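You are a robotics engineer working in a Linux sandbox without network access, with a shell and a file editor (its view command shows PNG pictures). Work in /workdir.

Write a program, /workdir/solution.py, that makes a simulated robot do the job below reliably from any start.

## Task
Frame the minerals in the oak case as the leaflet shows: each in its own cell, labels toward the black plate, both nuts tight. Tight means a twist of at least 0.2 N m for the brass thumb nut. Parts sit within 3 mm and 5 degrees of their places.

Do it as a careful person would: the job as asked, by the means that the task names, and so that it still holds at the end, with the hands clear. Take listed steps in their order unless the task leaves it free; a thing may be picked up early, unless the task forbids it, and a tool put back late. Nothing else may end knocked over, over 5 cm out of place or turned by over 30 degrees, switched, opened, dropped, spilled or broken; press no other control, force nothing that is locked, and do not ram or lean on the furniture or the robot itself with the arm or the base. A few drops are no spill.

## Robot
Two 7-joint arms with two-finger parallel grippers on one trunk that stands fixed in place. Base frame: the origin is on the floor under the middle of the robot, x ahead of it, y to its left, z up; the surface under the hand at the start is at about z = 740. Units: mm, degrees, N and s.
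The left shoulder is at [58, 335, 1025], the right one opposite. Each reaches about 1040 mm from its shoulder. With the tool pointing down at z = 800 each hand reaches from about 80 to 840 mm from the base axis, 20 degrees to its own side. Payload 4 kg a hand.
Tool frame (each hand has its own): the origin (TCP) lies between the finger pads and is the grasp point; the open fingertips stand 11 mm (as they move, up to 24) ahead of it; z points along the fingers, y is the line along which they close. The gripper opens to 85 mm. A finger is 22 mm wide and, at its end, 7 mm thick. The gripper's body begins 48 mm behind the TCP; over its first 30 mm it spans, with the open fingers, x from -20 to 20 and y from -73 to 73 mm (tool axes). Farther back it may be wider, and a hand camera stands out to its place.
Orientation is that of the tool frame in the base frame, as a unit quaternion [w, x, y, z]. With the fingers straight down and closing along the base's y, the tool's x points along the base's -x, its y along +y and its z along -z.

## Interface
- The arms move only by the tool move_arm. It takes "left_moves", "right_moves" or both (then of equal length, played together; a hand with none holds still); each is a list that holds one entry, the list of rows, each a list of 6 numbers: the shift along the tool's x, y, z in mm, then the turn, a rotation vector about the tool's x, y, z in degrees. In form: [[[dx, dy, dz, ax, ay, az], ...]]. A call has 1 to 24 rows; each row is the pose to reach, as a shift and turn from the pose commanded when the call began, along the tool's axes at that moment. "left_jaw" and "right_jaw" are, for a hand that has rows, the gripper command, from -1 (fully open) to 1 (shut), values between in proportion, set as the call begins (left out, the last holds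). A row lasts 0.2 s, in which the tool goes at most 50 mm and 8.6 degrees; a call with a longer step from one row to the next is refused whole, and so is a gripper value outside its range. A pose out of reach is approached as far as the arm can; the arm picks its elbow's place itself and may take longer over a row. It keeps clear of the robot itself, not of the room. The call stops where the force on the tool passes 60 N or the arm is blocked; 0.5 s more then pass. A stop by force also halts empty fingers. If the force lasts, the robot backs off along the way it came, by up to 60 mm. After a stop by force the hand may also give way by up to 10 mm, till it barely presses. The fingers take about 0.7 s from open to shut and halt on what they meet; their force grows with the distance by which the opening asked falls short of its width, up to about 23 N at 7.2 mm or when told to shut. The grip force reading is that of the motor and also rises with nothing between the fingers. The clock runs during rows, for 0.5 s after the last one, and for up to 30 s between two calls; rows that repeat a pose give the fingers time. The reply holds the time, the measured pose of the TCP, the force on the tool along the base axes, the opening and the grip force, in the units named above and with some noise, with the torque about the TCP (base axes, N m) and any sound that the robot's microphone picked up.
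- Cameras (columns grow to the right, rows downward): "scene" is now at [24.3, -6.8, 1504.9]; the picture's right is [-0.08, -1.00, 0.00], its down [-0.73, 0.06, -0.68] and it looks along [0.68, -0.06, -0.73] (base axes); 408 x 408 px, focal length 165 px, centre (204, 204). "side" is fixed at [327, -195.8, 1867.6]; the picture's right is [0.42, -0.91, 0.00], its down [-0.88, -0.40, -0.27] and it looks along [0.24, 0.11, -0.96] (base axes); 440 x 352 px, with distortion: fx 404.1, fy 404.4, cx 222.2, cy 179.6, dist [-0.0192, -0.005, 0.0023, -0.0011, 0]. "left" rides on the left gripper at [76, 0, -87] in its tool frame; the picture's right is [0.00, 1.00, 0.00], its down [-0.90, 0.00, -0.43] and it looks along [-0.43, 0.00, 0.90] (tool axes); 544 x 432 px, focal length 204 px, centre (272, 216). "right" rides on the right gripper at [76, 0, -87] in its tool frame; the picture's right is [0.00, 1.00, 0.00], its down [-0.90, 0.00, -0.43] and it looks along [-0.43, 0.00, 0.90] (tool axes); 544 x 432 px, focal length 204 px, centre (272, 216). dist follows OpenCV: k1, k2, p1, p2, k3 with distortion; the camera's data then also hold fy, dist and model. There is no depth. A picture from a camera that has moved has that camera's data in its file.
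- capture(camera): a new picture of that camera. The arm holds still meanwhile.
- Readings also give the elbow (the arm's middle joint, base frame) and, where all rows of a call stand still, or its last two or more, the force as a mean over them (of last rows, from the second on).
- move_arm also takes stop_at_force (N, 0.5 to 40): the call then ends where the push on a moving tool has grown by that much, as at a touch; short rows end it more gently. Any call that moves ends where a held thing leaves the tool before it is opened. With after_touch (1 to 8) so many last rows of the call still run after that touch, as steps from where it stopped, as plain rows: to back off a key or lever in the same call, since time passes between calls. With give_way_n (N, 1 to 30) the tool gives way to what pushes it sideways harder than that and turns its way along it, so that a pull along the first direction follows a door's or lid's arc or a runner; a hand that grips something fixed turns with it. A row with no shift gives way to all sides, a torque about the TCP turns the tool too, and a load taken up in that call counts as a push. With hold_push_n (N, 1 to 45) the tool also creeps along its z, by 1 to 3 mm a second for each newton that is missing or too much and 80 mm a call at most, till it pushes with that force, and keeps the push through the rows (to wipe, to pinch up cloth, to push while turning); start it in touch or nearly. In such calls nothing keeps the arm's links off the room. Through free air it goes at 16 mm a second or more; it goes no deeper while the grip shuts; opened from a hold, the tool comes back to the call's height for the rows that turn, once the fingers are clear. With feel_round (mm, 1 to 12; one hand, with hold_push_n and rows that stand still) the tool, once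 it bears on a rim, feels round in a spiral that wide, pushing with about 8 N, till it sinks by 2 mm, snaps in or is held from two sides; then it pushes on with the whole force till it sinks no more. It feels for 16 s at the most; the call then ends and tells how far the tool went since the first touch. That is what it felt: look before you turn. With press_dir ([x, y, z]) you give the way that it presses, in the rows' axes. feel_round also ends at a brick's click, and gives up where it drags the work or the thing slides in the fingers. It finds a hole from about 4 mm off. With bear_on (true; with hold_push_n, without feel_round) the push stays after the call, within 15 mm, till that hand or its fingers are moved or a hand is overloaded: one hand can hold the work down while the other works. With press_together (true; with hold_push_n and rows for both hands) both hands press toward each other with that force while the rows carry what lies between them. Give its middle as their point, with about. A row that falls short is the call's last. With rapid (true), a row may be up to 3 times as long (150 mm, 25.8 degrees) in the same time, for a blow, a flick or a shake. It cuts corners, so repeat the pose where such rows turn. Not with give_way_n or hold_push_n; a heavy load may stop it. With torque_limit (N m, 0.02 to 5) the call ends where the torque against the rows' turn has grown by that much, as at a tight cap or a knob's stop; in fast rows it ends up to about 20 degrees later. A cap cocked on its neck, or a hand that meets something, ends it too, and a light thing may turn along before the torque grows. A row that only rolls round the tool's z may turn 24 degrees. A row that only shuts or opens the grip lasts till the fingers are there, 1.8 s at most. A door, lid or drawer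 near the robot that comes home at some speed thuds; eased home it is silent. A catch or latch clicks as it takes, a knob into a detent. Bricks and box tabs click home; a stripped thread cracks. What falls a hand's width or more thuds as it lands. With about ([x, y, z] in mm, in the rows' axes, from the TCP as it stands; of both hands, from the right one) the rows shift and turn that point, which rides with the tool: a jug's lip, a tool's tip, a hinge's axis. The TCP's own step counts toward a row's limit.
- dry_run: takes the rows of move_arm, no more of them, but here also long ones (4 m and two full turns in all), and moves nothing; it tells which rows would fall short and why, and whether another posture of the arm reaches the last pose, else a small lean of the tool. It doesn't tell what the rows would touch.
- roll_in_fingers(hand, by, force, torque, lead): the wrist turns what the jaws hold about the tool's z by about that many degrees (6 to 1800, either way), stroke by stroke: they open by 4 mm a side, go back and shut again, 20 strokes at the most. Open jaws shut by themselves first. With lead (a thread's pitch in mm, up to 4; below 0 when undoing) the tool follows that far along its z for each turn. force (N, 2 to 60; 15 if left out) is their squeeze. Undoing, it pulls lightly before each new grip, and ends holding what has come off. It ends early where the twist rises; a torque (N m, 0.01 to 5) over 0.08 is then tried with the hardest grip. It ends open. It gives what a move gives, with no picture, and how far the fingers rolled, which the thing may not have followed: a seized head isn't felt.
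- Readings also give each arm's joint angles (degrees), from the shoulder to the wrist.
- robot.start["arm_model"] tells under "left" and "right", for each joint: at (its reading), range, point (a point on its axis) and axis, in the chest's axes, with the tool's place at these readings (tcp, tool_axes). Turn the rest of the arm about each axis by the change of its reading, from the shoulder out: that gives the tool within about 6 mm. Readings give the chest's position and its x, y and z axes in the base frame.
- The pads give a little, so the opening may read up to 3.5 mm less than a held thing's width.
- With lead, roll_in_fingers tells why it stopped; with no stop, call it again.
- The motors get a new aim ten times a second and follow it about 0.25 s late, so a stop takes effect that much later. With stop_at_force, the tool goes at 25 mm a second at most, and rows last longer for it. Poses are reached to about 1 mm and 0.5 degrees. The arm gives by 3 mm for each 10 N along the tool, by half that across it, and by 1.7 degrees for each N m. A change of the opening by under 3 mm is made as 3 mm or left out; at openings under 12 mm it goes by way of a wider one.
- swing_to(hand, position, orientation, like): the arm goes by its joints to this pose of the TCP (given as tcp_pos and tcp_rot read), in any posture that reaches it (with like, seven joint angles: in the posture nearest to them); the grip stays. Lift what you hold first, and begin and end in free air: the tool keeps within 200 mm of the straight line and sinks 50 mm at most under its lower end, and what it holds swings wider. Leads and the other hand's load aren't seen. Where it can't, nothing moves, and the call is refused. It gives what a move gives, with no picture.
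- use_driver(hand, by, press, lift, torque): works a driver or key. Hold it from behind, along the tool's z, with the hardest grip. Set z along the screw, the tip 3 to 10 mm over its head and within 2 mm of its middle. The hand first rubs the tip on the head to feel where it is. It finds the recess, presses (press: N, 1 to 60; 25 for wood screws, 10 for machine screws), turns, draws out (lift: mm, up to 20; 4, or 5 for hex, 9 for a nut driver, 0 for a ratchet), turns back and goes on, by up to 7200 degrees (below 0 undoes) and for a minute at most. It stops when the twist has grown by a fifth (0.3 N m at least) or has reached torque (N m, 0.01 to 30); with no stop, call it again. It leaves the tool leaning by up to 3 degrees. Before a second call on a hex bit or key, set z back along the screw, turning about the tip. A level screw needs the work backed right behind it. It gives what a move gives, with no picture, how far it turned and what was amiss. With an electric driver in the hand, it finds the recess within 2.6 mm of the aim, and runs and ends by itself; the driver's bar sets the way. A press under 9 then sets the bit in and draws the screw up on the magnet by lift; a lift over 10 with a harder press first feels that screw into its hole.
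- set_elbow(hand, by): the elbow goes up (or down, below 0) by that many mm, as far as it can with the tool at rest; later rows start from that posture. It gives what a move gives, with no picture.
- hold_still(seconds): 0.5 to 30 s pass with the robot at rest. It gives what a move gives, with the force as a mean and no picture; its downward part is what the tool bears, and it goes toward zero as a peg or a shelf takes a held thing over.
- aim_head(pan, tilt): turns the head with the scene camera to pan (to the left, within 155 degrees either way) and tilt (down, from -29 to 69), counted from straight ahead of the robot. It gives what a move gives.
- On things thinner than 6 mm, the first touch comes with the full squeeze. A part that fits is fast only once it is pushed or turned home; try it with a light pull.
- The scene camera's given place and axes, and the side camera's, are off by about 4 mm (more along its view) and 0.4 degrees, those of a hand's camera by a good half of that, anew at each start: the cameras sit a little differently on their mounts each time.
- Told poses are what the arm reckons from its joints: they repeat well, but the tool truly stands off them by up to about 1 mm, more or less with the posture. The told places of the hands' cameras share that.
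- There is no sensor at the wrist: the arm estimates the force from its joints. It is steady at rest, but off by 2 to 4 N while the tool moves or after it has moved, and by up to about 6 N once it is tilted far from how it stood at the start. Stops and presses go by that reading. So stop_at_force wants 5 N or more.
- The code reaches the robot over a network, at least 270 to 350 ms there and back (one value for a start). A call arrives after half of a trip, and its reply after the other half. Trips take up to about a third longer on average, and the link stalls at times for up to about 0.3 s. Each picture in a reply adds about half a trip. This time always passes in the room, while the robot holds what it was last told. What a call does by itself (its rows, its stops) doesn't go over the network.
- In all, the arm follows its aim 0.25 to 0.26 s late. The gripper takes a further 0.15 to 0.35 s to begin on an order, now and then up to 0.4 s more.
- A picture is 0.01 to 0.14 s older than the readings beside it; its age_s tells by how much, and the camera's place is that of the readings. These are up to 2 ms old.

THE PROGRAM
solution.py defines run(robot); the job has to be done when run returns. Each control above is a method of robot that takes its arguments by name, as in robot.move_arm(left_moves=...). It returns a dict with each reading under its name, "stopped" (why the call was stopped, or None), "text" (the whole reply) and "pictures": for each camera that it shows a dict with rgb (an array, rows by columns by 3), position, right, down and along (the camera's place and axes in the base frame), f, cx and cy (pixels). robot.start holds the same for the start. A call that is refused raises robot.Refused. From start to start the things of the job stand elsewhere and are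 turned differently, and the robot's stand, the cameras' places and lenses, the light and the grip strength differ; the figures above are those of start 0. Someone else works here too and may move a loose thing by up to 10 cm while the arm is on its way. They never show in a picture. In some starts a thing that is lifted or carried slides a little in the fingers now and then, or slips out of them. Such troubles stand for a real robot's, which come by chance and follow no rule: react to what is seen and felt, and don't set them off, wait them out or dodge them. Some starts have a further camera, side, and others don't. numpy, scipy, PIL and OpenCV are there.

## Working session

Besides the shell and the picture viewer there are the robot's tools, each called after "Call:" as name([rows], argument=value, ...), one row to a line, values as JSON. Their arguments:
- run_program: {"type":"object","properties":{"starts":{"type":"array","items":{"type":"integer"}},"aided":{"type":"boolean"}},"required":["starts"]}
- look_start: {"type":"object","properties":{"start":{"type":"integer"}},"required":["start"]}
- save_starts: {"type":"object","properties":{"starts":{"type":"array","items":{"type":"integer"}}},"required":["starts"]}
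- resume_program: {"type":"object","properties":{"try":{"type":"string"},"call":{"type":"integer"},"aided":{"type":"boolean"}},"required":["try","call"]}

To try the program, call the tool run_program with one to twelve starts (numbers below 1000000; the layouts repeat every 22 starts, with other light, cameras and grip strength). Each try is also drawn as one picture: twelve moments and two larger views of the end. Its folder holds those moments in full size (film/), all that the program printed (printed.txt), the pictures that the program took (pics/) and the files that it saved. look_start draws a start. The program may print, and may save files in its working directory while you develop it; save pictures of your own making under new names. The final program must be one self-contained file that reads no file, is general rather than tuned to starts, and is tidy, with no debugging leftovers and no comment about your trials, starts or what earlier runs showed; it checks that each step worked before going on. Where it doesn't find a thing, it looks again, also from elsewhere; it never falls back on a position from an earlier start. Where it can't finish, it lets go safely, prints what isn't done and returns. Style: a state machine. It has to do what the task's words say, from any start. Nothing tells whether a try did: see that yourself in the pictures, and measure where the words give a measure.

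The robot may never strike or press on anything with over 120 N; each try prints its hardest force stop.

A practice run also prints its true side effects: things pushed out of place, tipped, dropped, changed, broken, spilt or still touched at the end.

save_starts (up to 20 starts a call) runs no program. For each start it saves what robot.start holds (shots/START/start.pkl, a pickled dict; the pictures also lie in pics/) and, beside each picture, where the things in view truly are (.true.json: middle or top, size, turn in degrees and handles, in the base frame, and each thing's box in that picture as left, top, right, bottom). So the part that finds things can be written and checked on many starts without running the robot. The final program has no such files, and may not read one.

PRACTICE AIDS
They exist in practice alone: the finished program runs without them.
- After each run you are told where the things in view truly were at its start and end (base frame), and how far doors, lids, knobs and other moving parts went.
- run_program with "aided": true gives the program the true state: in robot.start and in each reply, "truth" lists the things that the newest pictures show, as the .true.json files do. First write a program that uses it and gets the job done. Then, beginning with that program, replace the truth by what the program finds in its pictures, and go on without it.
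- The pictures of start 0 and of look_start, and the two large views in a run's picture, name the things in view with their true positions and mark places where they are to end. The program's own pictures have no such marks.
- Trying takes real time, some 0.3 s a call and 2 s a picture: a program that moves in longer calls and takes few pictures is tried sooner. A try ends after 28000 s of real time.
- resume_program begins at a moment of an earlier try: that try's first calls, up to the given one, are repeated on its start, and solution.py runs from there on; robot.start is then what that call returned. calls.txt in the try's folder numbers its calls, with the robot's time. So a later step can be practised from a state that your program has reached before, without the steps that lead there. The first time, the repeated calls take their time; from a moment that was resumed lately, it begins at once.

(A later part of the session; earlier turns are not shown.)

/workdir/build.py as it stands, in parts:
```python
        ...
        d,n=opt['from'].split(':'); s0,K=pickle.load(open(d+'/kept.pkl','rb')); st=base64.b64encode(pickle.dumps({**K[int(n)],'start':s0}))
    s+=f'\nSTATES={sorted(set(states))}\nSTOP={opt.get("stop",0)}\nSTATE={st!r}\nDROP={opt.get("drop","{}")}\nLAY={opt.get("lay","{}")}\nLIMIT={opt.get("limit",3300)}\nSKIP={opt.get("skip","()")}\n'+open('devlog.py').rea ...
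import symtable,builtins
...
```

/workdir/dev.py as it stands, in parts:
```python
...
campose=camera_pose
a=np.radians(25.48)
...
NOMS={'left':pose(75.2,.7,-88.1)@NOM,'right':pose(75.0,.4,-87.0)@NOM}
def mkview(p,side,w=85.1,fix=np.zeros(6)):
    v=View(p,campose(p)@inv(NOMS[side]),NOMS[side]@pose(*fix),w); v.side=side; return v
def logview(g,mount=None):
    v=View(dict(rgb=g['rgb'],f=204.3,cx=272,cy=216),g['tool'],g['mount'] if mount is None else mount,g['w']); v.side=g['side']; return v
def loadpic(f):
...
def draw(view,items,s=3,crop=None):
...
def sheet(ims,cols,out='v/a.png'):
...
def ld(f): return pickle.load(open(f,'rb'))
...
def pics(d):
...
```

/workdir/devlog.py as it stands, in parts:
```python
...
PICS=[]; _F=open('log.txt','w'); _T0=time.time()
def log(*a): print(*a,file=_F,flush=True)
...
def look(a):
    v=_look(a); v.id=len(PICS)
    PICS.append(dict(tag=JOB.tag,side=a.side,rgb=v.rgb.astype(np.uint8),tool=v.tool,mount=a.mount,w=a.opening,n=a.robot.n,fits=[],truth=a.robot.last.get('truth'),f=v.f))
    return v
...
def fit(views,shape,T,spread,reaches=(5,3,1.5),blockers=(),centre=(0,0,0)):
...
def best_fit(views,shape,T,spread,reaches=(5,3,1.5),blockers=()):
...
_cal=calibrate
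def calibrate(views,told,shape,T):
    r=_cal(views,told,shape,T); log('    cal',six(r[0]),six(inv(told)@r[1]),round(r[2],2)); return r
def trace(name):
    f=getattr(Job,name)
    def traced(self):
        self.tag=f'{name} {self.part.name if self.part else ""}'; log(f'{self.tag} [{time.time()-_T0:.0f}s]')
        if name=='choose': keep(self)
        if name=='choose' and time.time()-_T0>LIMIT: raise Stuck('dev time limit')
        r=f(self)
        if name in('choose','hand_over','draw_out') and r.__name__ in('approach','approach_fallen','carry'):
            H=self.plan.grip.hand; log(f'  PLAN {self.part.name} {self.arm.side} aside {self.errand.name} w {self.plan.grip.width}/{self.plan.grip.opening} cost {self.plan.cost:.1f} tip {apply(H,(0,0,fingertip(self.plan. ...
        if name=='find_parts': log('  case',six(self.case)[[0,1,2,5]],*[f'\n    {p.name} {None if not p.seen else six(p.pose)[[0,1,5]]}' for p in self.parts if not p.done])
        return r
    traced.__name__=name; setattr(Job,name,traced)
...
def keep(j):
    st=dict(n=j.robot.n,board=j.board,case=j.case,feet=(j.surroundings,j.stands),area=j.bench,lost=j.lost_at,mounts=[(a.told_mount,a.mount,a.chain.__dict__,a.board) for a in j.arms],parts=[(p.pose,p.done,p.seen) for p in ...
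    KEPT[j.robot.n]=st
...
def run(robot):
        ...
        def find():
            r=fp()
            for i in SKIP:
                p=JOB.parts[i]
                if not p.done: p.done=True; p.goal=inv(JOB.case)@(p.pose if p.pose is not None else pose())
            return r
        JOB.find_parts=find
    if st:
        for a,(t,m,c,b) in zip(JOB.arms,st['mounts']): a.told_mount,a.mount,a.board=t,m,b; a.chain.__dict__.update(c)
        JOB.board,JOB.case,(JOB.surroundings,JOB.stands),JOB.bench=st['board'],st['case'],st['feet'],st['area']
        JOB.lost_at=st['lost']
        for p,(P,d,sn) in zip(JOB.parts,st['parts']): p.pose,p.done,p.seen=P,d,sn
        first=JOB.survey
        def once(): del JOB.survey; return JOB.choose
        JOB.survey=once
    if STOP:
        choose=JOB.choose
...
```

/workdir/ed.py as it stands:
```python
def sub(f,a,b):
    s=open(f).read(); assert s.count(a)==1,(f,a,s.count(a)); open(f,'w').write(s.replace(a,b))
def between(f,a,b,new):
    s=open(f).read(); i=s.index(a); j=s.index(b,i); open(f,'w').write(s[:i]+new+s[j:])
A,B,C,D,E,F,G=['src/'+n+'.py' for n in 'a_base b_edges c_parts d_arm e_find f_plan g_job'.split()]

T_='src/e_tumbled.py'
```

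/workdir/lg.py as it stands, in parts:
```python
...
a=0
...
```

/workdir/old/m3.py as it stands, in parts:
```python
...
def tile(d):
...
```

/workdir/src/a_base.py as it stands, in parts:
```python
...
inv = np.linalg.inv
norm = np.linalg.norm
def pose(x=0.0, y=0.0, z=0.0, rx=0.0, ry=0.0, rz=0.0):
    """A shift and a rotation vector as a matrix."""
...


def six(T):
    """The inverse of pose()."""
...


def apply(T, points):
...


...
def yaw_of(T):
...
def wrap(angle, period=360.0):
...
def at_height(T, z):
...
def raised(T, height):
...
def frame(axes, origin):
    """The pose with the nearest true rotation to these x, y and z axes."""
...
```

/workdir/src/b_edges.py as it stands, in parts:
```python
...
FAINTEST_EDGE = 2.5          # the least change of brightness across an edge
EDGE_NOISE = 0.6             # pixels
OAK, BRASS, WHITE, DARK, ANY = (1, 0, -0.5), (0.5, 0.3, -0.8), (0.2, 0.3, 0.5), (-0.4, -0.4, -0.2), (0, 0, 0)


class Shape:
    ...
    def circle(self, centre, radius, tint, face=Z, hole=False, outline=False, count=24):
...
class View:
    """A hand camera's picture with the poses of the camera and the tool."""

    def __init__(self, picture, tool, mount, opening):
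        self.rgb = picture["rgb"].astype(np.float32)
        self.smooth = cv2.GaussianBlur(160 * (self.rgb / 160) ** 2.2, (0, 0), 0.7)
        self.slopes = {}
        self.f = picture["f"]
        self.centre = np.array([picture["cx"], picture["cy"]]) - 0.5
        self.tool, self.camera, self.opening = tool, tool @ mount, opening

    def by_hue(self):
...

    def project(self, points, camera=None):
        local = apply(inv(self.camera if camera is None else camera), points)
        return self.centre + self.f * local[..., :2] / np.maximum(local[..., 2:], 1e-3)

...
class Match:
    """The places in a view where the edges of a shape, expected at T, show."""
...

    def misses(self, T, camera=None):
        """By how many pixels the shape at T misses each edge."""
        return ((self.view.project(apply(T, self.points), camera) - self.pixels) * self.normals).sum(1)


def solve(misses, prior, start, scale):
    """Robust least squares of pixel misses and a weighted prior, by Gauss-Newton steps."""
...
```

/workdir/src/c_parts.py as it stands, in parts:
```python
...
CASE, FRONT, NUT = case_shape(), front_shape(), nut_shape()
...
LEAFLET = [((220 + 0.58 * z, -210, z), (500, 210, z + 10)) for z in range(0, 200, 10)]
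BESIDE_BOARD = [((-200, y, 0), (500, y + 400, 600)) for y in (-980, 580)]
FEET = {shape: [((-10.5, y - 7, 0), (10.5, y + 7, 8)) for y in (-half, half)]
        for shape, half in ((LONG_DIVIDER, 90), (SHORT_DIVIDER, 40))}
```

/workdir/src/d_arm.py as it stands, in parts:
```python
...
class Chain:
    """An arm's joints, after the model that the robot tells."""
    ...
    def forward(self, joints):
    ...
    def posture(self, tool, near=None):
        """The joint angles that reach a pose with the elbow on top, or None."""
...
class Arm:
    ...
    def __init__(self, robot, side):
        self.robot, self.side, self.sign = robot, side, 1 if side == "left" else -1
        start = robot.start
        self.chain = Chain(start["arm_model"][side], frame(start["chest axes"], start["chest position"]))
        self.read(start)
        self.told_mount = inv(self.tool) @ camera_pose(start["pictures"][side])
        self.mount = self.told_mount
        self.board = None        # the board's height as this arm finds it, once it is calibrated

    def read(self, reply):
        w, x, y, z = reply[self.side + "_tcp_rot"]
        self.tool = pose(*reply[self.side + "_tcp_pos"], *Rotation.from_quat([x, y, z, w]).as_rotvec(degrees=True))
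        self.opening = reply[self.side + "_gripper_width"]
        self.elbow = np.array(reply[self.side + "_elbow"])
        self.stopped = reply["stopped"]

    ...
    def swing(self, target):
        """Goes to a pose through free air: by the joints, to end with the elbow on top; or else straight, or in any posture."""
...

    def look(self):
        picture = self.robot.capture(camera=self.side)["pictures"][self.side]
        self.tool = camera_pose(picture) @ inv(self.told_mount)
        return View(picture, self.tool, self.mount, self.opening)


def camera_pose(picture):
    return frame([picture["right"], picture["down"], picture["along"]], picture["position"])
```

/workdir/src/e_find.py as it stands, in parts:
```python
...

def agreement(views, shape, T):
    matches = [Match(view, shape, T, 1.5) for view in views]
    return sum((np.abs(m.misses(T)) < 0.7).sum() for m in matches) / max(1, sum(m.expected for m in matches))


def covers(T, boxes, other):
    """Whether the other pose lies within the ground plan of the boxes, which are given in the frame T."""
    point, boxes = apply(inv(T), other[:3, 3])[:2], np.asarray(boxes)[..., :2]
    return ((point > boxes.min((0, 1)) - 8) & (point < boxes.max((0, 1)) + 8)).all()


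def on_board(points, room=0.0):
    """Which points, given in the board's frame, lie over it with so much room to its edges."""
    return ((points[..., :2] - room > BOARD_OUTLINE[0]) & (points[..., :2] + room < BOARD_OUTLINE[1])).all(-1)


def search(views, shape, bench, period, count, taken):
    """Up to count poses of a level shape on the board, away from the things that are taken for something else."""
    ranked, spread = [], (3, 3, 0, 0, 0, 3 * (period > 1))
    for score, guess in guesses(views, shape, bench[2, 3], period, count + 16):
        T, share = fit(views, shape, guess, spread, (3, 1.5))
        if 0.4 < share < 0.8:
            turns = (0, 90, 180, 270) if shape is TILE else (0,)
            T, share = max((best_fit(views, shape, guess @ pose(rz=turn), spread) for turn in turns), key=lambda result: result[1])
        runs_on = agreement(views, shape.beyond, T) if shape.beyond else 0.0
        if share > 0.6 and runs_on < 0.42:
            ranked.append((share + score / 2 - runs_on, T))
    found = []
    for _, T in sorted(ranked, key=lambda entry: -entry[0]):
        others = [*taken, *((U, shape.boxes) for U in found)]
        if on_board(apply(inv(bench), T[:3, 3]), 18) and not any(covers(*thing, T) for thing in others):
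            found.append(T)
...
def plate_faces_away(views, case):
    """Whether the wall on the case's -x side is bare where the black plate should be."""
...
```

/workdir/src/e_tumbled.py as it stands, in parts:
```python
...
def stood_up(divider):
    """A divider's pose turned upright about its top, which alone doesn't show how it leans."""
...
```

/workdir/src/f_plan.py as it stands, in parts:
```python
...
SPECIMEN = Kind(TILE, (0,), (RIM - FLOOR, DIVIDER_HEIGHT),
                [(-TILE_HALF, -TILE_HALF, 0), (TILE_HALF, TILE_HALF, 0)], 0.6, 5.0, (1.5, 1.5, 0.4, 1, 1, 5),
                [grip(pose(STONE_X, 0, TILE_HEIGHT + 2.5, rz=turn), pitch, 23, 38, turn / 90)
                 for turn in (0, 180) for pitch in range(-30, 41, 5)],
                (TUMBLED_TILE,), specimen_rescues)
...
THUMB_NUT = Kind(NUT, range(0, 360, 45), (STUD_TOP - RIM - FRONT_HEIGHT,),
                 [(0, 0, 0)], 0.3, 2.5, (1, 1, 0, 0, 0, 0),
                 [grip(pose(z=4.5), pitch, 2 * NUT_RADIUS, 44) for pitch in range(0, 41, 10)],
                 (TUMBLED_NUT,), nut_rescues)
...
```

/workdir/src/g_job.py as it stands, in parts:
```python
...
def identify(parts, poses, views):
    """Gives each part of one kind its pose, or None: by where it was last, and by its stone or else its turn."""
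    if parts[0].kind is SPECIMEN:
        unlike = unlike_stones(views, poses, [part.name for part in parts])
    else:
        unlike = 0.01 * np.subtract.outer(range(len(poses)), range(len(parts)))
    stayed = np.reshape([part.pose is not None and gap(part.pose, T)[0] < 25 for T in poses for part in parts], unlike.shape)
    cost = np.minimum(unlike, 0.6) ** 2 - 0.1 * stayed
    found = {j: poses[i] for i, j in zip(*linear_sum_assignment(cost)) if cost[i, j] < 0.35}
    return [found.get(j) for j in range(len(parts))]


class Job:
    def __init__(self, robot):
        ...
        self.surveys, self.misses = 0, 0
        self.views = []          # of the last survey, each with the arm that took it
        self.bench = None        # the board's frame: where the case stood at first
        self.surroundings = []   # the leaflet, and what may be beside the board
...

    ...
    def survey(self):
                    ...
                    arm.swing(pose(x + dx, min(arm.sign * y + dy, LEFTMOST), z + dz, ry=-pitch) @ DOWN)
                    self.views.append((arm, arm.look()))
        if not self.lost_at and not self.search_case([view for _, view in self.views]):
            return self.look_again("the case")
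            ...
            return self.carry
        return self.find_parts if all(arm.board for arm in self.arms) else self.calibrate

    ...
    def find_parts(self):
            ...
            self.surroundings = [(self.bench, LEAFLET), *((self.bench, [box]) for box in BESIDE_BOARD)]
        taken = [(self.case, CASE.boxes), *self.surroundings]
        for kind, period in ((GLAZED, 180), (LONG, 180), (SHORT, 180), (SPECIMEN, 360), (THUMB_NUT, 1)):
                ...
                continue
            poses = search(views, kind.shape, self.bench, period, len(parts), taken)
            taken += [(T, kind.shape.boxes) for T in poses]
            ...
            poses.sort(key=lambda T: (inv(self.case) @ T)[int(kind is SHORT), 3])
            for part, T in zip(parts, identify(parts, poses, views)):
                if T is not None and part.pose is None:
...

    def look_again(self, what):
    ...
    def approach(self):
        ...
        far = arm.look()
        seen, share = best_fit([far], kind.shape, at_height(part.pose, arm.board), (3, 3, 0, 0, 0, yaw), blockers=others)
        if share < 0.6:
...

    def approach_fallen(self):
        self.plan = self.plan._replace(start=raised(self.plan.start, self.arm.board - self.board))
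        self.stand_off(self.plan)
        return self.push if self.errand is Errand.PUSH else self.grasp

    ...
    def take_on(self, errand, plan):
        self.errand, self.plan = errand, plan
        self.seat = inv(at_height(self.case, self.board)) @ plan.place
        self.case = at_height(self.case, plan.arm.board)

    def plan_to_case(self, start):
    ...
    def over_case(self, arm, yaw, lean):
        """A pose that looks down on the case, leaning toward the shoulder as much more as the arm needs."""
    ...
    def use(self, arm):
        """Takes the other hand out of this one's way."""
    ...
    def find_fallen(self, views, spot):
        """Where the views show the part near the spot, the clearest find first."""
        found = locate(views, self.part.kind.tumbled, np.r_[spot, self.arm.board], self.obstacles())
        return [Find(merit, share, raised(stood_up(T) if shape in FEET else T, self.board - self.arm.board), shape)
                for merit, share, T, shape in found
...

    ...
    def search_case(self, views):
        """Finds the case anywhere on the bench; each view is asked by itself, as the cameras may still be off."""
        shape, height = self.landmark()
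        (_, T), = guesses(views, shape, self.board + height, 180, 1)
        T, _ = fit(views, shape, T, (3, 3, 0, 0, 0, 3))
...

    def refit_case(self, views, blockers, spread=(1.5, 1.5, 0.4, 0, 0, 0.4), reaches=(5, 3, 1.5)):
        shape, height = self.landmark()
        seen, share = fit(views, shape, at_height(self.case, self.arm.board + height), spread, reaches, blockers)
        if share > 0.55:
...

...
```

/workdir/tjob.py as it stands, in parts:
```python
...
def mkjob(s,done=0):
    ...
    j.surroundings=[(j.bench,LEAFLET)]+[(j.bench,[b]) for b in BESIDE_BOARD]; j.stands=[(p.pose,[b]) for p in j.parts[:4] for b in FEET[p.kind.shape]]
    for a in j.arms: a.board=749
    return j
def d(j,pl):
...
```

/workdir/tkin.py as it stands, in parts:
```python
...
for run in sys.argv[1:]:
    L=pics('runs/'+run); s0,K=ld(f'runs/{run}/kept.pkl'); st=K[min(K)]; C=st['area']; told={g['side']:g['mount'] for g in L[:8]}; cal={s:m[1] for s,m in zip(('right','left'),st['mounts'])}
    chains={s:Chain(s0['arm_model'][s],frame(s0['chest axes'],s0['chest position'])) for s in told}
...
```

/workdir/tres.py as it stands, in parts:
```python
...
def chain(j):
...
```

```bash
cd /workdir; cat > t.py <<'E'
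from tjob import *
ims=[]
for run,ids in(('043_start203',(134,139)),('043_start205',(95,100)),('043_start207',(92,91)),('043_start208',(95,94))):
    L=pics('runs/'+run)
    for i in ids:
        g=L[i]; v=logview(g); im=np.ascontiguousarray(draw(v,[],1)); cv2.putText(im,f"{run[-3:]} {i}",(5,20),0,.7,(255,255,0),2)
        t=[t for t in g['truth'] if 'pyrite' in t['name']]
        if t: q=v.project(np.array(t[0]['centre'],float)); cv2.circle(im,tuple(q.astype(int)),40,(255,0,255),1)
        ims.append(im)
    K=ld(f'runs/{run}/kept.pkl')[1]; C=K[max(K)]['case']; t=t[0]; print(run,t,apply(inv(C),t['centre']),apply(inv(C),[g['locate'][0] for g in L[ids[0]-2:] if 'locate' in g][:3]))
sheet(ims,4)
E
python t.py
```

```text
043_start203 {'name': 'pyrite specimen', 'centre': [509.0, 4.0, 789.0], 'size': [55.0, 55.0, 34.0], 'yaw': -16.0, 'tilt': 104, 'foot_top_z': [749.0, 829.0]} [-36.41  78.73  40.52] [[ -1.51  95.49   0.19]
 [ 28.72  31.37   0.08]
 [-45.41 142.11   0.19]]
043_start205 {'name': 'pyrite specimen', 'centre': [559.0, -12.0, 794.0], 'size': [55.0, 55.0, 34.0], 'yaw': -46.0, 'tilt': 0, 'foot_top_z': [777.0, 811.0]} [ 6.74 49.35 45.94] [[  9.82  73.43   1.1 ]
 [ 29.48 -33.49   0.15]
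 [-26.34 126.28   1.1 ]]
043_start207 {'name': 'pyrite specimen', 'centre': [580.0, 89.0, 823.0], 'size': [55.0, 55.0, 34.0], 'yaw': -78.0, 'tilt': 31, 'foot_top_z': [794.0, 852.0]} [-29.63 135.45  73.94] [[  8.83  74.27  -0.24]
 [-29.8  -29.65   0.  ]
 [-32.71 122.99  -0.24]]
043_start208 {'name': 'pyrite specimen', 'centre': [598.0, 220.0, 767.0], 'size': [55.0, 55.0, 34.0], 'yaw': 101.0, 'tilt': 123, 'foot_top_z': [735.0, 800.0]} [ 41.21 178.81  18.2 ] [[-12.63 116.84   0.07]
 [-29.85  31.95   0.07]
 [-46.02 171.48   0.07]]
```

View /workdir/v/a.png

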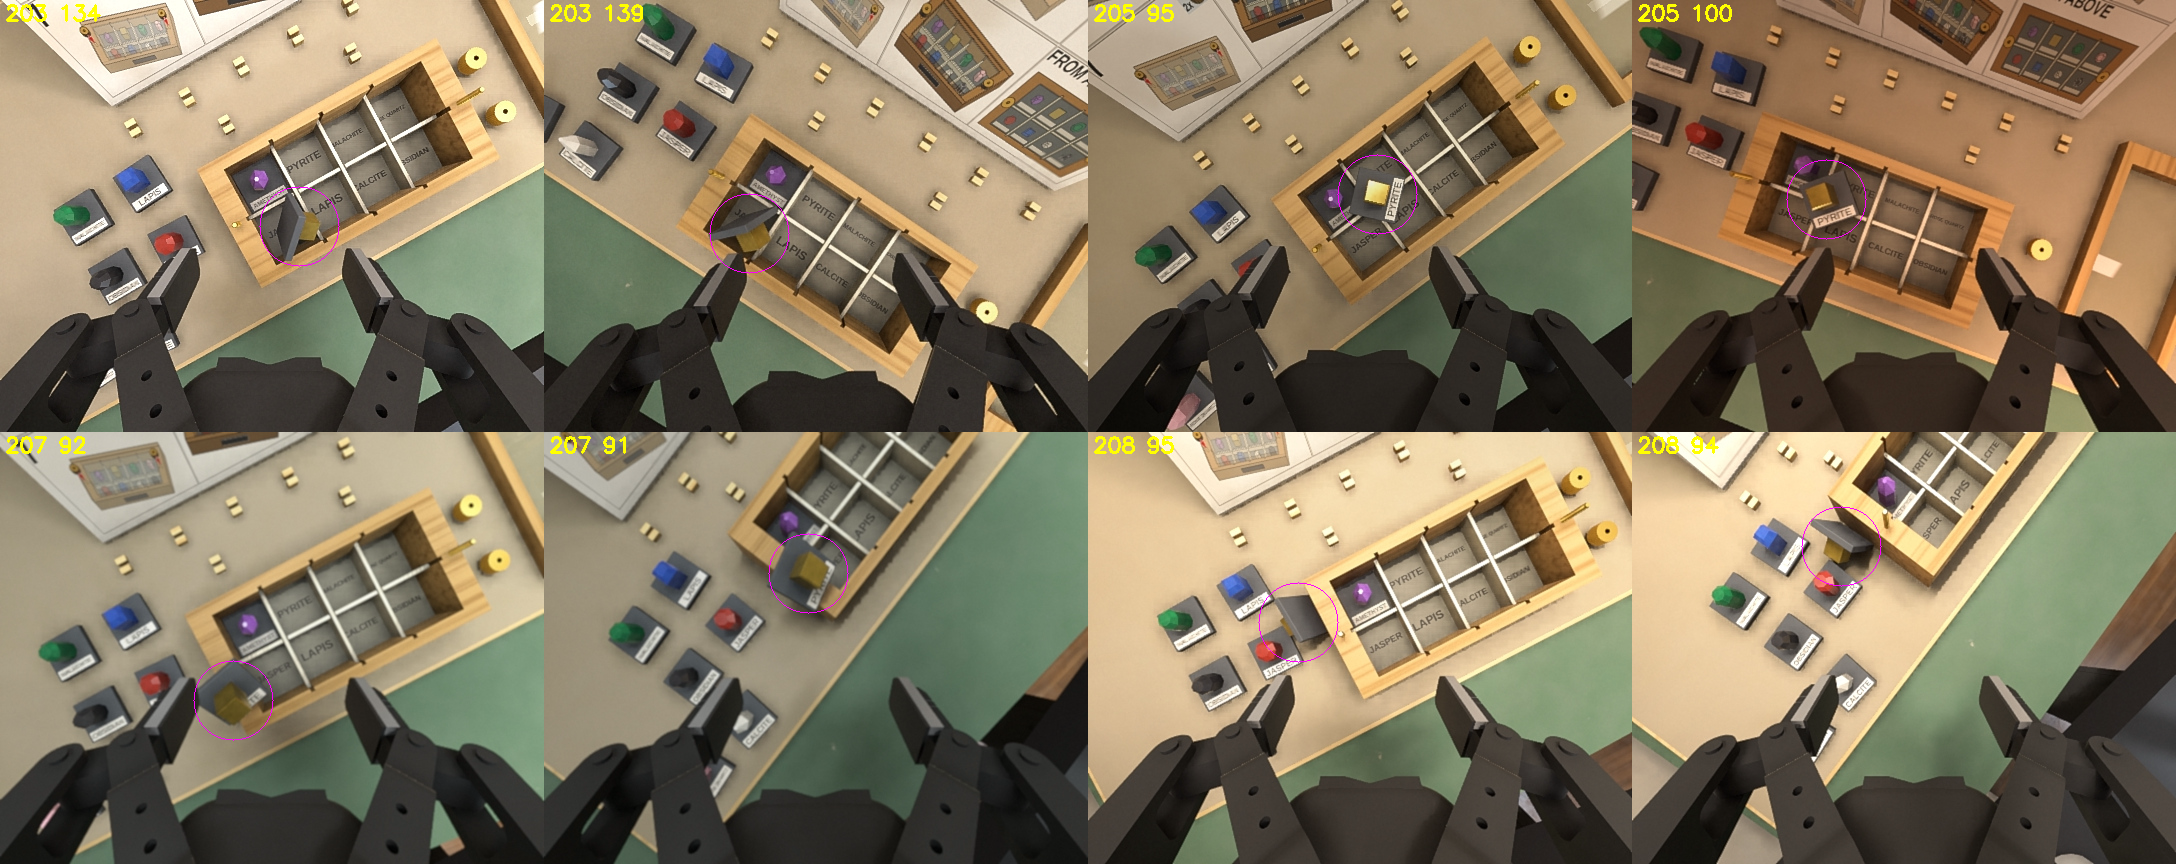

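```bash
cd /workdir; python lg.py 043_start207 'PLAN pyrite right aside RESCUE' 22; python story.py 043_start202 043_start206 043_start209 043_start210 | grep -v "FIT> OK$" | cut -c1-700 | head -60
```

```text
 PLAN pyrite right aside RESCUE w 55.0/70 cost 29.6 tip [0 -2 7.4] pitch 30 tilt 0 lean 26>70 to [43 465 27 27 100 119] yaw pick 178 put 58 slack 282 57
approach_fallen pyrite [2044s]
 #369 swing<stand_off<approach_fallen r 1198.9 [542.6 -77.3 924.4] [-40.5 -0.9 173.8] F [2.5 2 1.4] w 84.8 0.1 
 #370 jaws<stand_off<approach_fallen r 1201.2 [542.8 -77.5 923.9] [-40.3 -0.7 173.8] F [1.9 0.6 1.5] w 69.9 0.1 
 #371 stand_off<approach_fallen r 1203.7 [541.9 -77.4 840.1] [-40.2 -0.9 174.2] F [2.4 1.8 0.4] w 69.9 0.0 
grasp pyrite [2078s]
 #372 take_hold<grasp r 1207.0 [567.3 -77.6 790.8] [-40.2 -0.9 174.2] F [0.8 2.8 0.8] w 69.9 0.0 
 #373 jaws<take_hold<grasp r 1213.7 [567.1 -78.1 791] [-40.2 -1.2 173.8] F [0.5 2.2 -0.2] w 64.9 21.8 
lift pyrite [2095s]
 #374 lift r 1215.7 [568.1 -78.6 814.2] [-39.9 -1.1 173.6] F [3.7 0.8 -6] w 64.9 21.2 
carry pyrite [2099s]
 #375 carry r 1217.6 [567.5 -78.8 879.6] [-39.5 -0.4 174.1] F [1.5 2.3 -6.7] w 64.9 21.7 
 #376 carry r 1218.7 [567.6 -79.1 891.9] [-39.4 -0.4 174] F [3.4 0.6 -8.2] w 65.1 21.7 
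 #377 go<carry r 1220.8 [585.5 19.4 888.9] [-19.4 -20.9 154.7] F [1.2 3.1 -7.6] w 65.1 21.3 
 #378 keep_elbow_up<go<carry r 1221.9 [585.3 19.2 889.3] [-19.6 -20.9 154.7] F [0.9 3.2 -7.3] w 65.1 22.2 
 #379 go<carry r 1224.1 [602.8 116.4 889.9] [-2.9 -37.7 131.7] F [0.6 1.9 0.8] w 0.0 18.3 
 #380 keep_elbow_up<go<carry r 1225.7 [602.5 116.1 889.9] [-2.9 -37.7 131.7] F [1.4 1.3 0] w 0.0 17.9 
 #381 go<carry r 1227.9 [620.4 212.9 887.2] [12.1 -49.8 106.4] F [-0.3 1.7 0.8] w 0.0 18.0 
 #382 keep_elbow_up<go<carry r 1229.6 [620.2 213.5 887.2] [12.1 -50 106.5] F [-0.3 4.1 0.6] w 0.0 18.1 
 #383 go<carry r 1231.7 [638.5 310.5 885.5] [25.2 -58.7 79] F [0.7 1.7 1.8] w 0.0 17.7 
 #384 keep_elbow_up<go<carry r 1233.7 [637.9 310.9 884.5] [25.3 -58.8 79.1] F [0 1 -0.2] w 0.0 17.5 
 #385 go<carry r 1236.1 [656.4 408 882.5] [35.8 -64.1 50.7] F [2.7 1.7 2.4] w 0.0 18.1 
== 043_start202
survey <long  r FIT> DROP recover survey seek (p30 m175/0.57 [-123 -67 -3] lean 44; err 206 tilt 0) (p35 m250/0.67 [-121 4 -1] lean 23; err 205 tilt 0) 
  <long  r RESCUE w4/32 lean 23>0 to 30 -465> recover survey seek (p48 m165/0.56 [-123 -72 -3] lean 44; err 208 tilt 0) (p53 m244/0.66 [-121 4 -1] lean 22; err 205 tilt 0) 
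  <long  l RESCUE w4/32 lean 22>0 to 150 390> recover survey seek (p66 m178/0.58 [-123 0 -3] lean 43; err 196 tilt 0) (p71 m242/0.66 [-121 18 -2] lean 25; err 207 tilt 0) 
  <long  r RESCUE w4/32 lean 25>0 to 30 -465> recover survey seek (p84 m173/0.57 [-123 -0 -3] lean 44; err 196 tilt 0) (p89 m227/0.64 [-121 41 -3] lean 25; err 210 tilt 0) 
  <long  r RESCUE w4/32 lean 25>0 to 30 -465> recover survey seek (p102 m175/0.57 [-123 -64 -2] lean 44; err 205 tilt 0) (p107 m241/0.65 [-121 0 -2] lean 22; err 205 tilt 0) 
  <long  r RESCUE w4/32 lean 22>0 to 30 -465> recover survey seek (p120 m171/0.57 [-123 -71 -2] lean 44; err 208 tilt 0) (p125 m247/0.67 [-121 10 -1] lean 22; err 206 tilt 0) 
  <long  l RESCUE w4/32 lean 22>0 to 165 360> recover survey seek (p138 m176/0.58 [-123 -49 -2] lean 44; err 201 tilt 0) (p143 m237/0.65 [-121 7 -3] lean 23; err 206 tilt 0) 
  <long  l RESCUE w4/32 lean 23>0 to 150 390> recover survey seek (p156 m164/0.57 [-123 -14 -3] lean 43; err 196 tilt 0) (p161 m199/0.58 [-123 -42 -1] lean 21; err 203 tilt 0) (p166 m209/0.58 [-123 15 -2] lean 22; err 200 tilt 0) survey seek (p179 m220/0.89 [-54 1 25] lean 22; err 140 tilt 0) (p184 m206/0.57 [-123 -0 -2] lean 32; err 197 tilt 0) 
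  <long  r RESCUE w4/32 lean 0>0 to 30 -465> recover survey seek (p197 m172/0.55 [-125 57 -2] lean 39; err 205 tilt 0) (p202 m190/0.57 [-125 13 -2] lean 23; err 199 tilt 0) (p207 m242/0.96 [-42 0 33] lean 61; err 133 tilt 0) (p212 m253/1.00 [-87 -12 28] lean 40; err 160 tilt 0) 
  <long  r RESCUE w4/32 lean 0>0 to 28 -465> recover survey seek (p225 m200/0.58 [-122 -18 -2] lean 39; err 197 tilt 0) (p230 m238/0.66 [-120 -12 -1] lean 24; err 206 tilt 0) 
  <long  l RESCUE w4/32 lean 24>0 to 135 420> recover survey seek (p243 m190/0.57 [-122 62 -3] lean 39; err 207 tilt 0) (p248 m214/0.58 [-122 59 -2] lean 23; err 208 tilt 0) 
  <long  r RESCUE w4/16 lean 7>0 to 32 -450> recover survey seek (p261 m182/0.56 [-123 58 -3] lean 39; err 206 tilt 0) (p266 m199/0.58 [-122 10 -2] lean 23; err 199 tilt 0) (p271 m129/0.51 [-103 115 -9] lean 77; err 228 tilt 0) (p276 m189/0.56 [-122 102 -2] lean 28; err 224 tilt 0) survey seek (p289 m371/1.00 [89 -2 1] lean 19; err 4 tilt 0) 
  <long  r PUSH w0/0 lean 20>20 to 92 58> push seek (p294 m524/0.99 [79 -2 0] lean 6; err 1 tilt 0) (p299 m401/1.00 [89 -2 1] lean 19; err 4 tilt 0) 
  <long  r PUSH w0/0 lean 20>20 to 92 58> push seek (p304 m545/0.99 [77 56 1] lean 11; err 3 tilt 0) (p309 m423/0.99 [78 56 0] lean 11; err 2 tilt 0) survey seek (p322 m234/0.63 [-122 6 -3] lean 44; err 203 tilt 0) (p327 m202/0.57 [-122 49 -2] lean 21; err 200 tilt 0) 
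  <long  r RESCUE w4/32 lean 5>0 to 32 -450> recover survey seek (p340 m227/0.63 [-123 16 -3] lean 44; err 201 tilt 0) (p345 m201/0.57 [-122 -2 -2] lean 22; err 208 tilt 0) 
== 043_start206
<ameth l FIT> recover survey <ameth l FIT> DROP recover survey seek (p79 m532/0.80 [43 308 19] lean 50; err 2 tilt 49) 

  <thumb r ASIDE w26.0/44 lean 0>0 to -71 -196> <thumb l FIT> DROP recover survey 
<thumb r FIT> LEFT recover survey seek (p196 m227/0.85 [27 -109 64] lean 179; err 1 tilt 180) survey seek (p209 m186/0.82 [27 -109 64] lean 180; err 1 tilt 180) (p214 m228/0.84 [26 -109 64] lean 179; err 1 tilt 180) survey seek (p227 m223/0.85 [26 -109 64] lean 180; err 1 tilt 180) (p232 m235/0.86 [26 -109 64] lean 180; err 1 tilt 180) survey seek (p245 m139/0.84 [27 -109 64] lean 179; err 1 tilt 180) (p250 m238/0.86 [26 -109 64] lean 179; err 1 tilt 180) 
== 043_start209
<thumb r FIT> DROP recover survey seek (p133 m203/0.78 [-20 71 65] lean 179; err 2 tilt 180) survey seek (p146 m202/0.79 [-21 71 65] lean 179; err 1 tilt 180) (p151 m204/0.79 [-20 71 64] lean 179; err 1 tilt 180) survey seek (p164 m221/0.82 [-20 70 65] lean 180; err 2 tilt 180) (p169 m217/0.81 [-21 70 66] lean 180; err 2 tilt 180) survey seek (p182 m200/0.78 [-21 70 65] lean 180; err 2 tilt 180) (p187 m210/0.80 [-20 70 65] lean 179; err 2 tilt 180) 
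== 043_start210
<short r FIT> LEFT recover survey seek (p47 m368/0.99 [167 -165 9] lean 90; err 1 tilt 90) 
  <short r PASS w22.0/34 lean 0>90 to -95 75> hand_over 
<ameth l FIT> DROP recover survey seek (p92 m341/0.80 [97 417 26] lean 132; err 0 tilt 133) (p97 m592/0.92 [97 417 25] lean 132; err 1 tilt 133) 
  <ameth l RESCUE w8.0/24 lean 42>65 to 124 440> survey <ameth l FIT> LEFT recover survey <ameth l FIT> draw_out 
<jaspe l FIT> DROP recover survey seek OK
```

```bash
cd /workdir; cat > t.py <<'E'
from ed import *
sub(B,'''    """A hand camera's picture with the poses of the camera and the tool."""

    def __init__(self, picture, tool, mount, opening):''','''    """A hand camera's picture, with what reckons the poses of the tool and the camera for it."""

    def __init__(self, picture, reckon, opening):''')
sub(B,'''        self.tool, self.camera, self.opening = tool, tool @ mount, opening
''','''        self.reckon, self.opening = reckon, opening
        self.tool, self.camera = reckon()
''')
sub(B,'''    def project(self, points, camera=None):
        local = apply(inv(self.camera if camera is None else camera), points)''','''    def project(self, points):
        local = apply(inv(self.camera), points)''')
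sub(B,'''    def misses(self, T, camera=None):''','''    def misses(self, T):''')
sub(B,'apply(T, self.points), camera) - self.pixels','apply(T, self.points)) - self.pixels')
s=open(B).read(); s=s[:s.index('def calibrate(')]+'''def agreement(views, shape, T):
    """The share of the shape's edge points that the views show where T puts them."""
    matches = [Match(view, shape, T, 1.5) for view in views]
    return sum((np.abs(m.misses(T)) < 0.7).sum() for m in matches) / max(1, sum(m.expected for m in matches))


def calibrate(arms, views, shape, T):
    """Sets the faults of the arms so that all views agree on a level thing near T, and returns its pose."""
    spread = np.r_[10, 10, 10, 5, np.tile(LIKELY_FAULTS, len(arms))]
    value = np.zeros(len(spread))

    def adopt(v):
        for arm, faults in zip(arms, np.split(v[4:], len(arms))):
            arm.faults = faults
        for view in views:
            view.tool, view.camera = view.reckon()
        return T @ pose(*v[:3], rz=v[3])

    def misses(v):
        placed = adopt(v)
        return np.concatenate([match.misses(placed) for match in matches])

    matches = [Match(view, shape, best_fit([view], shape, T, (5, 5, 5, 0.5, 0.5, 2), (10, 7, 5, 3, 1.5))[0], 1.5) for view in views]
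    for reach in (5, 3, 1.5):
        value = solve(misses, lambda v: v / spread, value, reach)
        seen = adopt(value)
        matches = [Match(view, shape, seen, reach) for view in views]
    return adopt(solve(misses, lambda v: v / spread, value, EDGE_NOISE))


'''; open(B,'w').write(s)
sub(B,'''EDGE_NOISE = 0.6             # pixels
''','''EDGE_NOISE = 0.6             # pixels
LIKELY_FAULTS = np.array([0.2] * 6 + [0.05] + [2, 2, 3.5] + [0.3] * 3)        # of the joints' zeros and the camera's mount
''')
between(E,'def agreement(','def covers(','')
between(D,'''        self.read(start)''','''        self.opening = reply''','''        self.faults = 0 * LIKELY_FAULTS
        self.read(start)
        self.mount = inv(self.tool) @ camera_pose(start["pictures"][side])

    def true_tool(self, told, joints):
        return self.chain.forward(joints + self.faults[:7])[0] @ inv(self.chain.forward(joints)[0]) @ told

    def read(self, reply):
        w, x, y, z = reply[self.side + "_tcp_rot"]
        told = pose(*reply[self.side + "_tcp_pos"], *Rotation.from_quat([x, y, z, w]).as_rotvec(degrees=True))
        self.joints = np.array(reply[self.side + "_joint angles"])
        self.tool = self.true_tool(told, self.joints)
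''')
between(D,'''    def look(self):''','''def camera_pose''','''    def look(self):
        picture, joints = self.robot.capture(camera=self.side)["pictures"][self.side], self.joints

        def reckon():
            tool = self.true_tool(camera_pose(picture) @ inv(self.mount), joints)
            return tool, tool @ self.mount @ pose(*self.faults[7:])

        view = View(picture, reckon, self.opening)
        self.tool = view.tool
        return view


''')
sub(G,"        self.views = []          # of the last survey, each with the arm that took it\n","        self.views = []          # of the last survey\n")
sub(G,"self.views.append((arm, arm.look()))","self.views.append(arm.look())")
sub(G,"not self.search_case([view for _, view in self.views]):","not self.search_case(self.views):")
between(G,"        return self.find_parts if all(arm.board",'''        taken = [(self.case''','''        return self.calibrate if self.bench is None else self.find_parts

    def calibrate(self):
        """Measures the faults of the arms and their cameras on the case's rim."""
        views = list(self.views)
        for arm in self.arms[::-1]:
            self.use(arm)
            for yaw, lean in ((0, 0), (80, 0), (80, 25), (0, 30), (-80, 25), (-80, 0)):
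                arm.swing(self.over_case(arm, yaw, lean))
                views.append(arm.look())
        case = calibrate(self.arms, views, CASE, self.case)
        if agreement(views, CASE, case) < 0.8:
            for arm in self.arms:
                arm.faults = 0 * LIKELY_FAULTS
            return self.look_again("the case's rim")
        self.case = self.bench = case @ pose(rz=180 * plate_faces_away(views, case))
        self.board = case[2, 3]
        self.surroundings = [(self.bench, LEAFLET), *((self.bench, [box]) for box in BESIDE_BOARD)]
        return self.find_parts

    def find_parts(self):
        """Finds the parts that still lie loose."""
''')
sub(G,"poses = search(views, kind.shape","poses = search(self.views, kind.shape")
sub(G,"identify(parts, poses, views)):","identify(parts, poses, self.views)):")
sub(G,"at_height(part.pose, arm.board)","part.pose")
sub(G,"        self.plan = self.plan._replace(start=raised(self.plan.start, self.arm.board - self.board))\n","")
sub(G,'''        self.seat = inv(at_height(self.case, self.board)) @ plan.place
        self.case = at_height(self.case, plan.arm.board)
''','''        self.seat = inv(self.case) @ plan.place
''')
sub(G,"np.r_[spot, self.arm.board]","np.r_[spot, self.board]")
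sub(G,"raised(stood_up(T) if shape in FEET else T, self.board - self.arm.board)","stood_up(T) if shape in FEET else T")
sub(G,"self.arm.board + height","self.board + height")
# dev tools
sub('dev.py',"v=View(p,campose(p)@inv(NOMS[side]),NOMS[side]@pose(*fix),w)","v=View(p,lambda:(campose(p)@inv(NOMS[side]),campose(p)@pose(*fix)),w)")
sub('dev.py',"g['tool'],g['mount'] if mount is None else mount,g['w'])","lambda:(g['tool'],g['tool']@(g['mount'] if mount is None else mount)),g['w'])")
sub('devlog.py',"tool=v.tool,mount=a.mount,","tool=v.tool,mount=inv(v.tool)@v.camera,joints=a.joints,")
between('devlog.py',"def calibrate(views,told","def trace(",'''def calibrate(arms,views,shape,T):
    r=_cal(arms,views,shape,T); log('    cal',six(r),*[a.faults for a in arms],round(agreement(views,shape,r),2))
    for v in views: PICS[v.id].update(told=(PICS[v.id]['tool'],PICS[v.id]['mount']),tool=v.tool,mount=inv(v.tool)@v.camera)
    return r
''')
sub('devlog.py',"(a.told_mount,a.mount,a.chain.__dict__,a.board)","(a.mount,a.faults,a.chain.__dict__)")
sub('devlog.py',"for a,(t,m,c,b) in zip(JOB.arms,st['mounts']): a.told_mount,a.mount,a.board=t,m,b;","for a,(t,m,c) in zip(JOB.arms,st['mounts']): a.mount,a.faults=t,m;")
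sub('tjob.py',"    for a in j.arms: a.board=749\n","")
E
python t.py; grep -n "arm.board\|told_mount" src/* ; cat tsur.py; python build.py final
```

```text
from tjob import *
for run in sys.argv[1:]:
    L=pics('runs/'+run); mounts={g['side']:g['mount'] for g in L}; S=[g for g in L if g['tag'].startswith('survey')]
    s0,K=ld(f'runs/{run}/kept.pkl')
    if not K: continue
    for k in range(len(S)//8):
        G8=S[8*k:8*k+8]; st=K[min(n for n in K if n>=G8[-1]['n'])]; j=mkjob(0); j.case,j.board,j.bench=st['case'],st['board'],st['area']; j.surroundings=st['feet'][0]
        for p,(P,dn,sn) in zip(j.parts,st['parts']): p.pose,p.done,p.seen=None,dn,False
        j.views=[(None,logview(g,mounts[g['side']])) for g in G8]; j.find_parts(); T=[t for g in G8 for t in g['truth']]; out=[]
        for p in j.parts:
            if p.done: continue
            if not p.seen: out.append('MISS '+p.name); continue
            t=min([t for t in T if p.name.split()[-1][:4] in t['name'] and p.name[:4] in t['name']],key=lambda t:norm(t['centre']-p.pose[:3,3]))
            e=norm((t['centre']-p.pose[:3,3])[:2]); dy=wrap(t['yaw']+90-yaw_of(p.pose),360 if p.kind is SPECIMEN else 180)*(p.kind is not THUMB_NUT)
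            if e>3 or abs(dy)>3: out.append(f'{p.name} e{e:.0f} yaw {dy:.0f}')
        print(run,k,out,flush=True)
undefined set() {'start'} unused set() set()
1966 lines
```

```bash
cd /workdir; cat > tkin.py <<'E'
from tjob import *
for run in sys.argv[1:]:
    L=pics('runs/'+run); s0,K=ld(f'runs/{run}/kept.pkl')
    if not K: continue
    j=mkjob(0); A={a.side:a for a in j.arms}; j.case=j.bench=None; j.stands=[]
    for p in j.parts: p.pose=None; p.seen=False
    for g in L:
        if 'told' in g: g['tool'],g['mount']=g['told']
    for g in L[:8]: a=A[g['side']]; a.mount=g['mount']; a.chain=Chain(s0['arm_model'][a.side],frame(s0['chest axes'],s0['chest position']))
    G_=[g for g in L if g['tag'].strip() in('survey','calibrate')][-20:]
    def mk(g):
        a=A[g['side']]; C=g['tool']@a.mount; a.joints=g.get('joints',a.chain.posture(g['tool'])); a.opening=g['w']
        a.robot=types.SimpleNamespace(capture=lambda camera:{'pictures':{camera:dict(rgb=g['rgb'],f=g['f'],cx=272,cy=216,right=C[:3,0],down=C[:3,1],along=C[:3,2],position=C[:3,3])}})
        return a.look()
    V=[mk(g) for g in G_]; j.views=V[:8]; t0=time.time(); assert j.search_case(j.views)
    T=calibrate(j.arms,V,CASE,j.case); T=T@pose(rz=180*plate_faces_away(V,T)); dt=time.time()-t0
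    R=np.array([six(inv(T)@fit([v],CASE,T,(3,3,3,0,0,1),(3,1.5))[0])[[0,1,2,5]] for v in V])
    j.case=j.bench=T; j.board=T[2,3]; j.surroundings=[(T,LEAFLET)]+[(T,[b]) for b in BESIDE_BOARD]; j.find_parts(); TT=[t for g in G_ for t in g['truth']]; out=[]; E=[]
    for p in j.parts:
        if not p.seen: out.append('MISS '+p.name); continue
        t=min([t for t in TT if p.name.split()[-1][:4] in t['name'] and p.name[:4] in t['name']],key=lambda t:norm(t['centre']-p.pose[:3,3]))
        e=norm((t['centre']-p.pose[:3,3])[:2]); dy=wrap(t['yaw']+90-yaw_of(p.pose),360 if p.kind is SPECIMEN else 180)*(p.kind is not THUMB_NUT); E.append((e,agreement(j.views,p.kind.shape,p.pose)))
        if e>3 or abs(dy)>3: out.append(f'{p.name} e{e:.0f} yaw {dy:.0f}')
    print(run,f'agree {agreement(V,CASE,T):.2f} z {T[2,3]:.1f}',np.abs(R).max(0),'J',*[np.abs(a.faults[:7]).max().round(2) for a in j.arms],f'err {np.max(E,0)[0]:.1f} share {np.min(E,0)[1]:.2f} {j.parts[np.argmin(E,0)[1]].name[:5]}',out,f'{dt:.0f}s',flush=True)
E
export OMP_NUM_THREADS=1; (python tkin.py $(ls runs | grep ^043) > /tmp/a.txt 2>&1 & python tkin.py $(ls runs | grep ^042) > /tmp/b.txt 2>&1; wait); cat /tmp/a.txt /tmp/b.txt
```

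```text
043_start200 agree 0.99 z 749.0 [0.58 0.35 0.41 0.06] J 0.12 0.1 err 0.7 share 0.92 pyrit [] 11s
043_start201 agree 0.98 z 748.8 [0.16 0.52 0.56 0.09] J 0.1 0.07 err 0.9 share 0.80 pyrit [] 12s
043_start202 agree 0.98 z 748.8 [0.23 0.35 0.25 0.08] J 0.08 0.05 err 1.1 share 0.85 pyrit [] 11s
043_start203 agree 0.99 z 748.5 [0.33 0.29 0.44 0.05] J 0.12 0.05 err 1.4 share 0.87 calci [] 9s
043_start204 agree 0.99 z 748.3 [0.25 0.36 0.24 0.08] J 0.1 0.05 err 1.0 share 0.87 pyrit [] 10s
043_start205 agree 0.99 z 748.6 [0.18 0.28 0.36 0.06] J 0.12 0.09 err 1.0 share 0.85 calci [] 9s
043_start206 agree 0.98 z 749.1 [0.26 0.42 0.49 0.05] J 0.06 0.07 err 0.9 share 0.89 pyrit [] 9s
043_start207 agree 0.98 z 748.6 [0.26 0.28 0.39 0.05] J 0.05 0.08 err 0.8 share 0.81 calci [] 9s
043_start208 agree 0.96 z 749.5 [0.27 0.59 0.49 0.08] J 0.12 0.13 err 1.0 share 0.89 calci [] 9s
043_start209 agree 0.98 z 748.7 [0.23 0.3  0.25 0.06] J 0.11 0.08 err 1.1 share 0.84 jaspe [] 9s
043_start210 agree 0.98 z 748.8 [0.21 0.3  0.38 0.15] J 0.1 0.05 err 1.6 share 0.87 pyrit [] 9s
043_start211 agree 0.98 z 748.8 [0.3  0.52 0.37 0.1 ] J 0.11 0.39 err 1.0 share 0.86 pyrit [] 10s
042_start1 agree 0.99 z 748.3 [0.21 0.28 0.32 0.07] J 0.1 0.13 err 0.9 share 0.82 jaspe [] 11s
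042_start10 agree 0.99 z 749.3 [0.15 0.35 0.34 0.07] J 0.13 0.17 err 1.6 share 0.83 calci [] 11s
042_start15 agree 0.99 z 749.1 [0.24 0.32 0.67 0.06] J 0.13 0.17 err 0.9 share 0.85 pyrit [] 11s
042_start16 agree 0.98 z 748.6 [0.16 0.45 0.46 0.04] J 0.12 0.06 err 0.8 share 0.90 pyrit [] 9s
Traceback (most recent call last):
  File "/workdir/tkin.py", line 15, in <module>
    V=[mk(g) for g in G_]; j.views=V[:8]; t0=time.time(); assert j.search_case(j.views)
       ~~^^^
  File "/workdir/tkin.py", line 14, in mk
    return a.look()
           ~~~~~~^^
  File "d_arm.py", line 170, in look
  File "b_edges.py", line 108, in __init__
  File "d_arm.py", line 167, in reckon
  File "d_arm.py", line 80, in true_tool
TypeError: unsupported operand type(s) for +: 'NoneType' and 'float'
```

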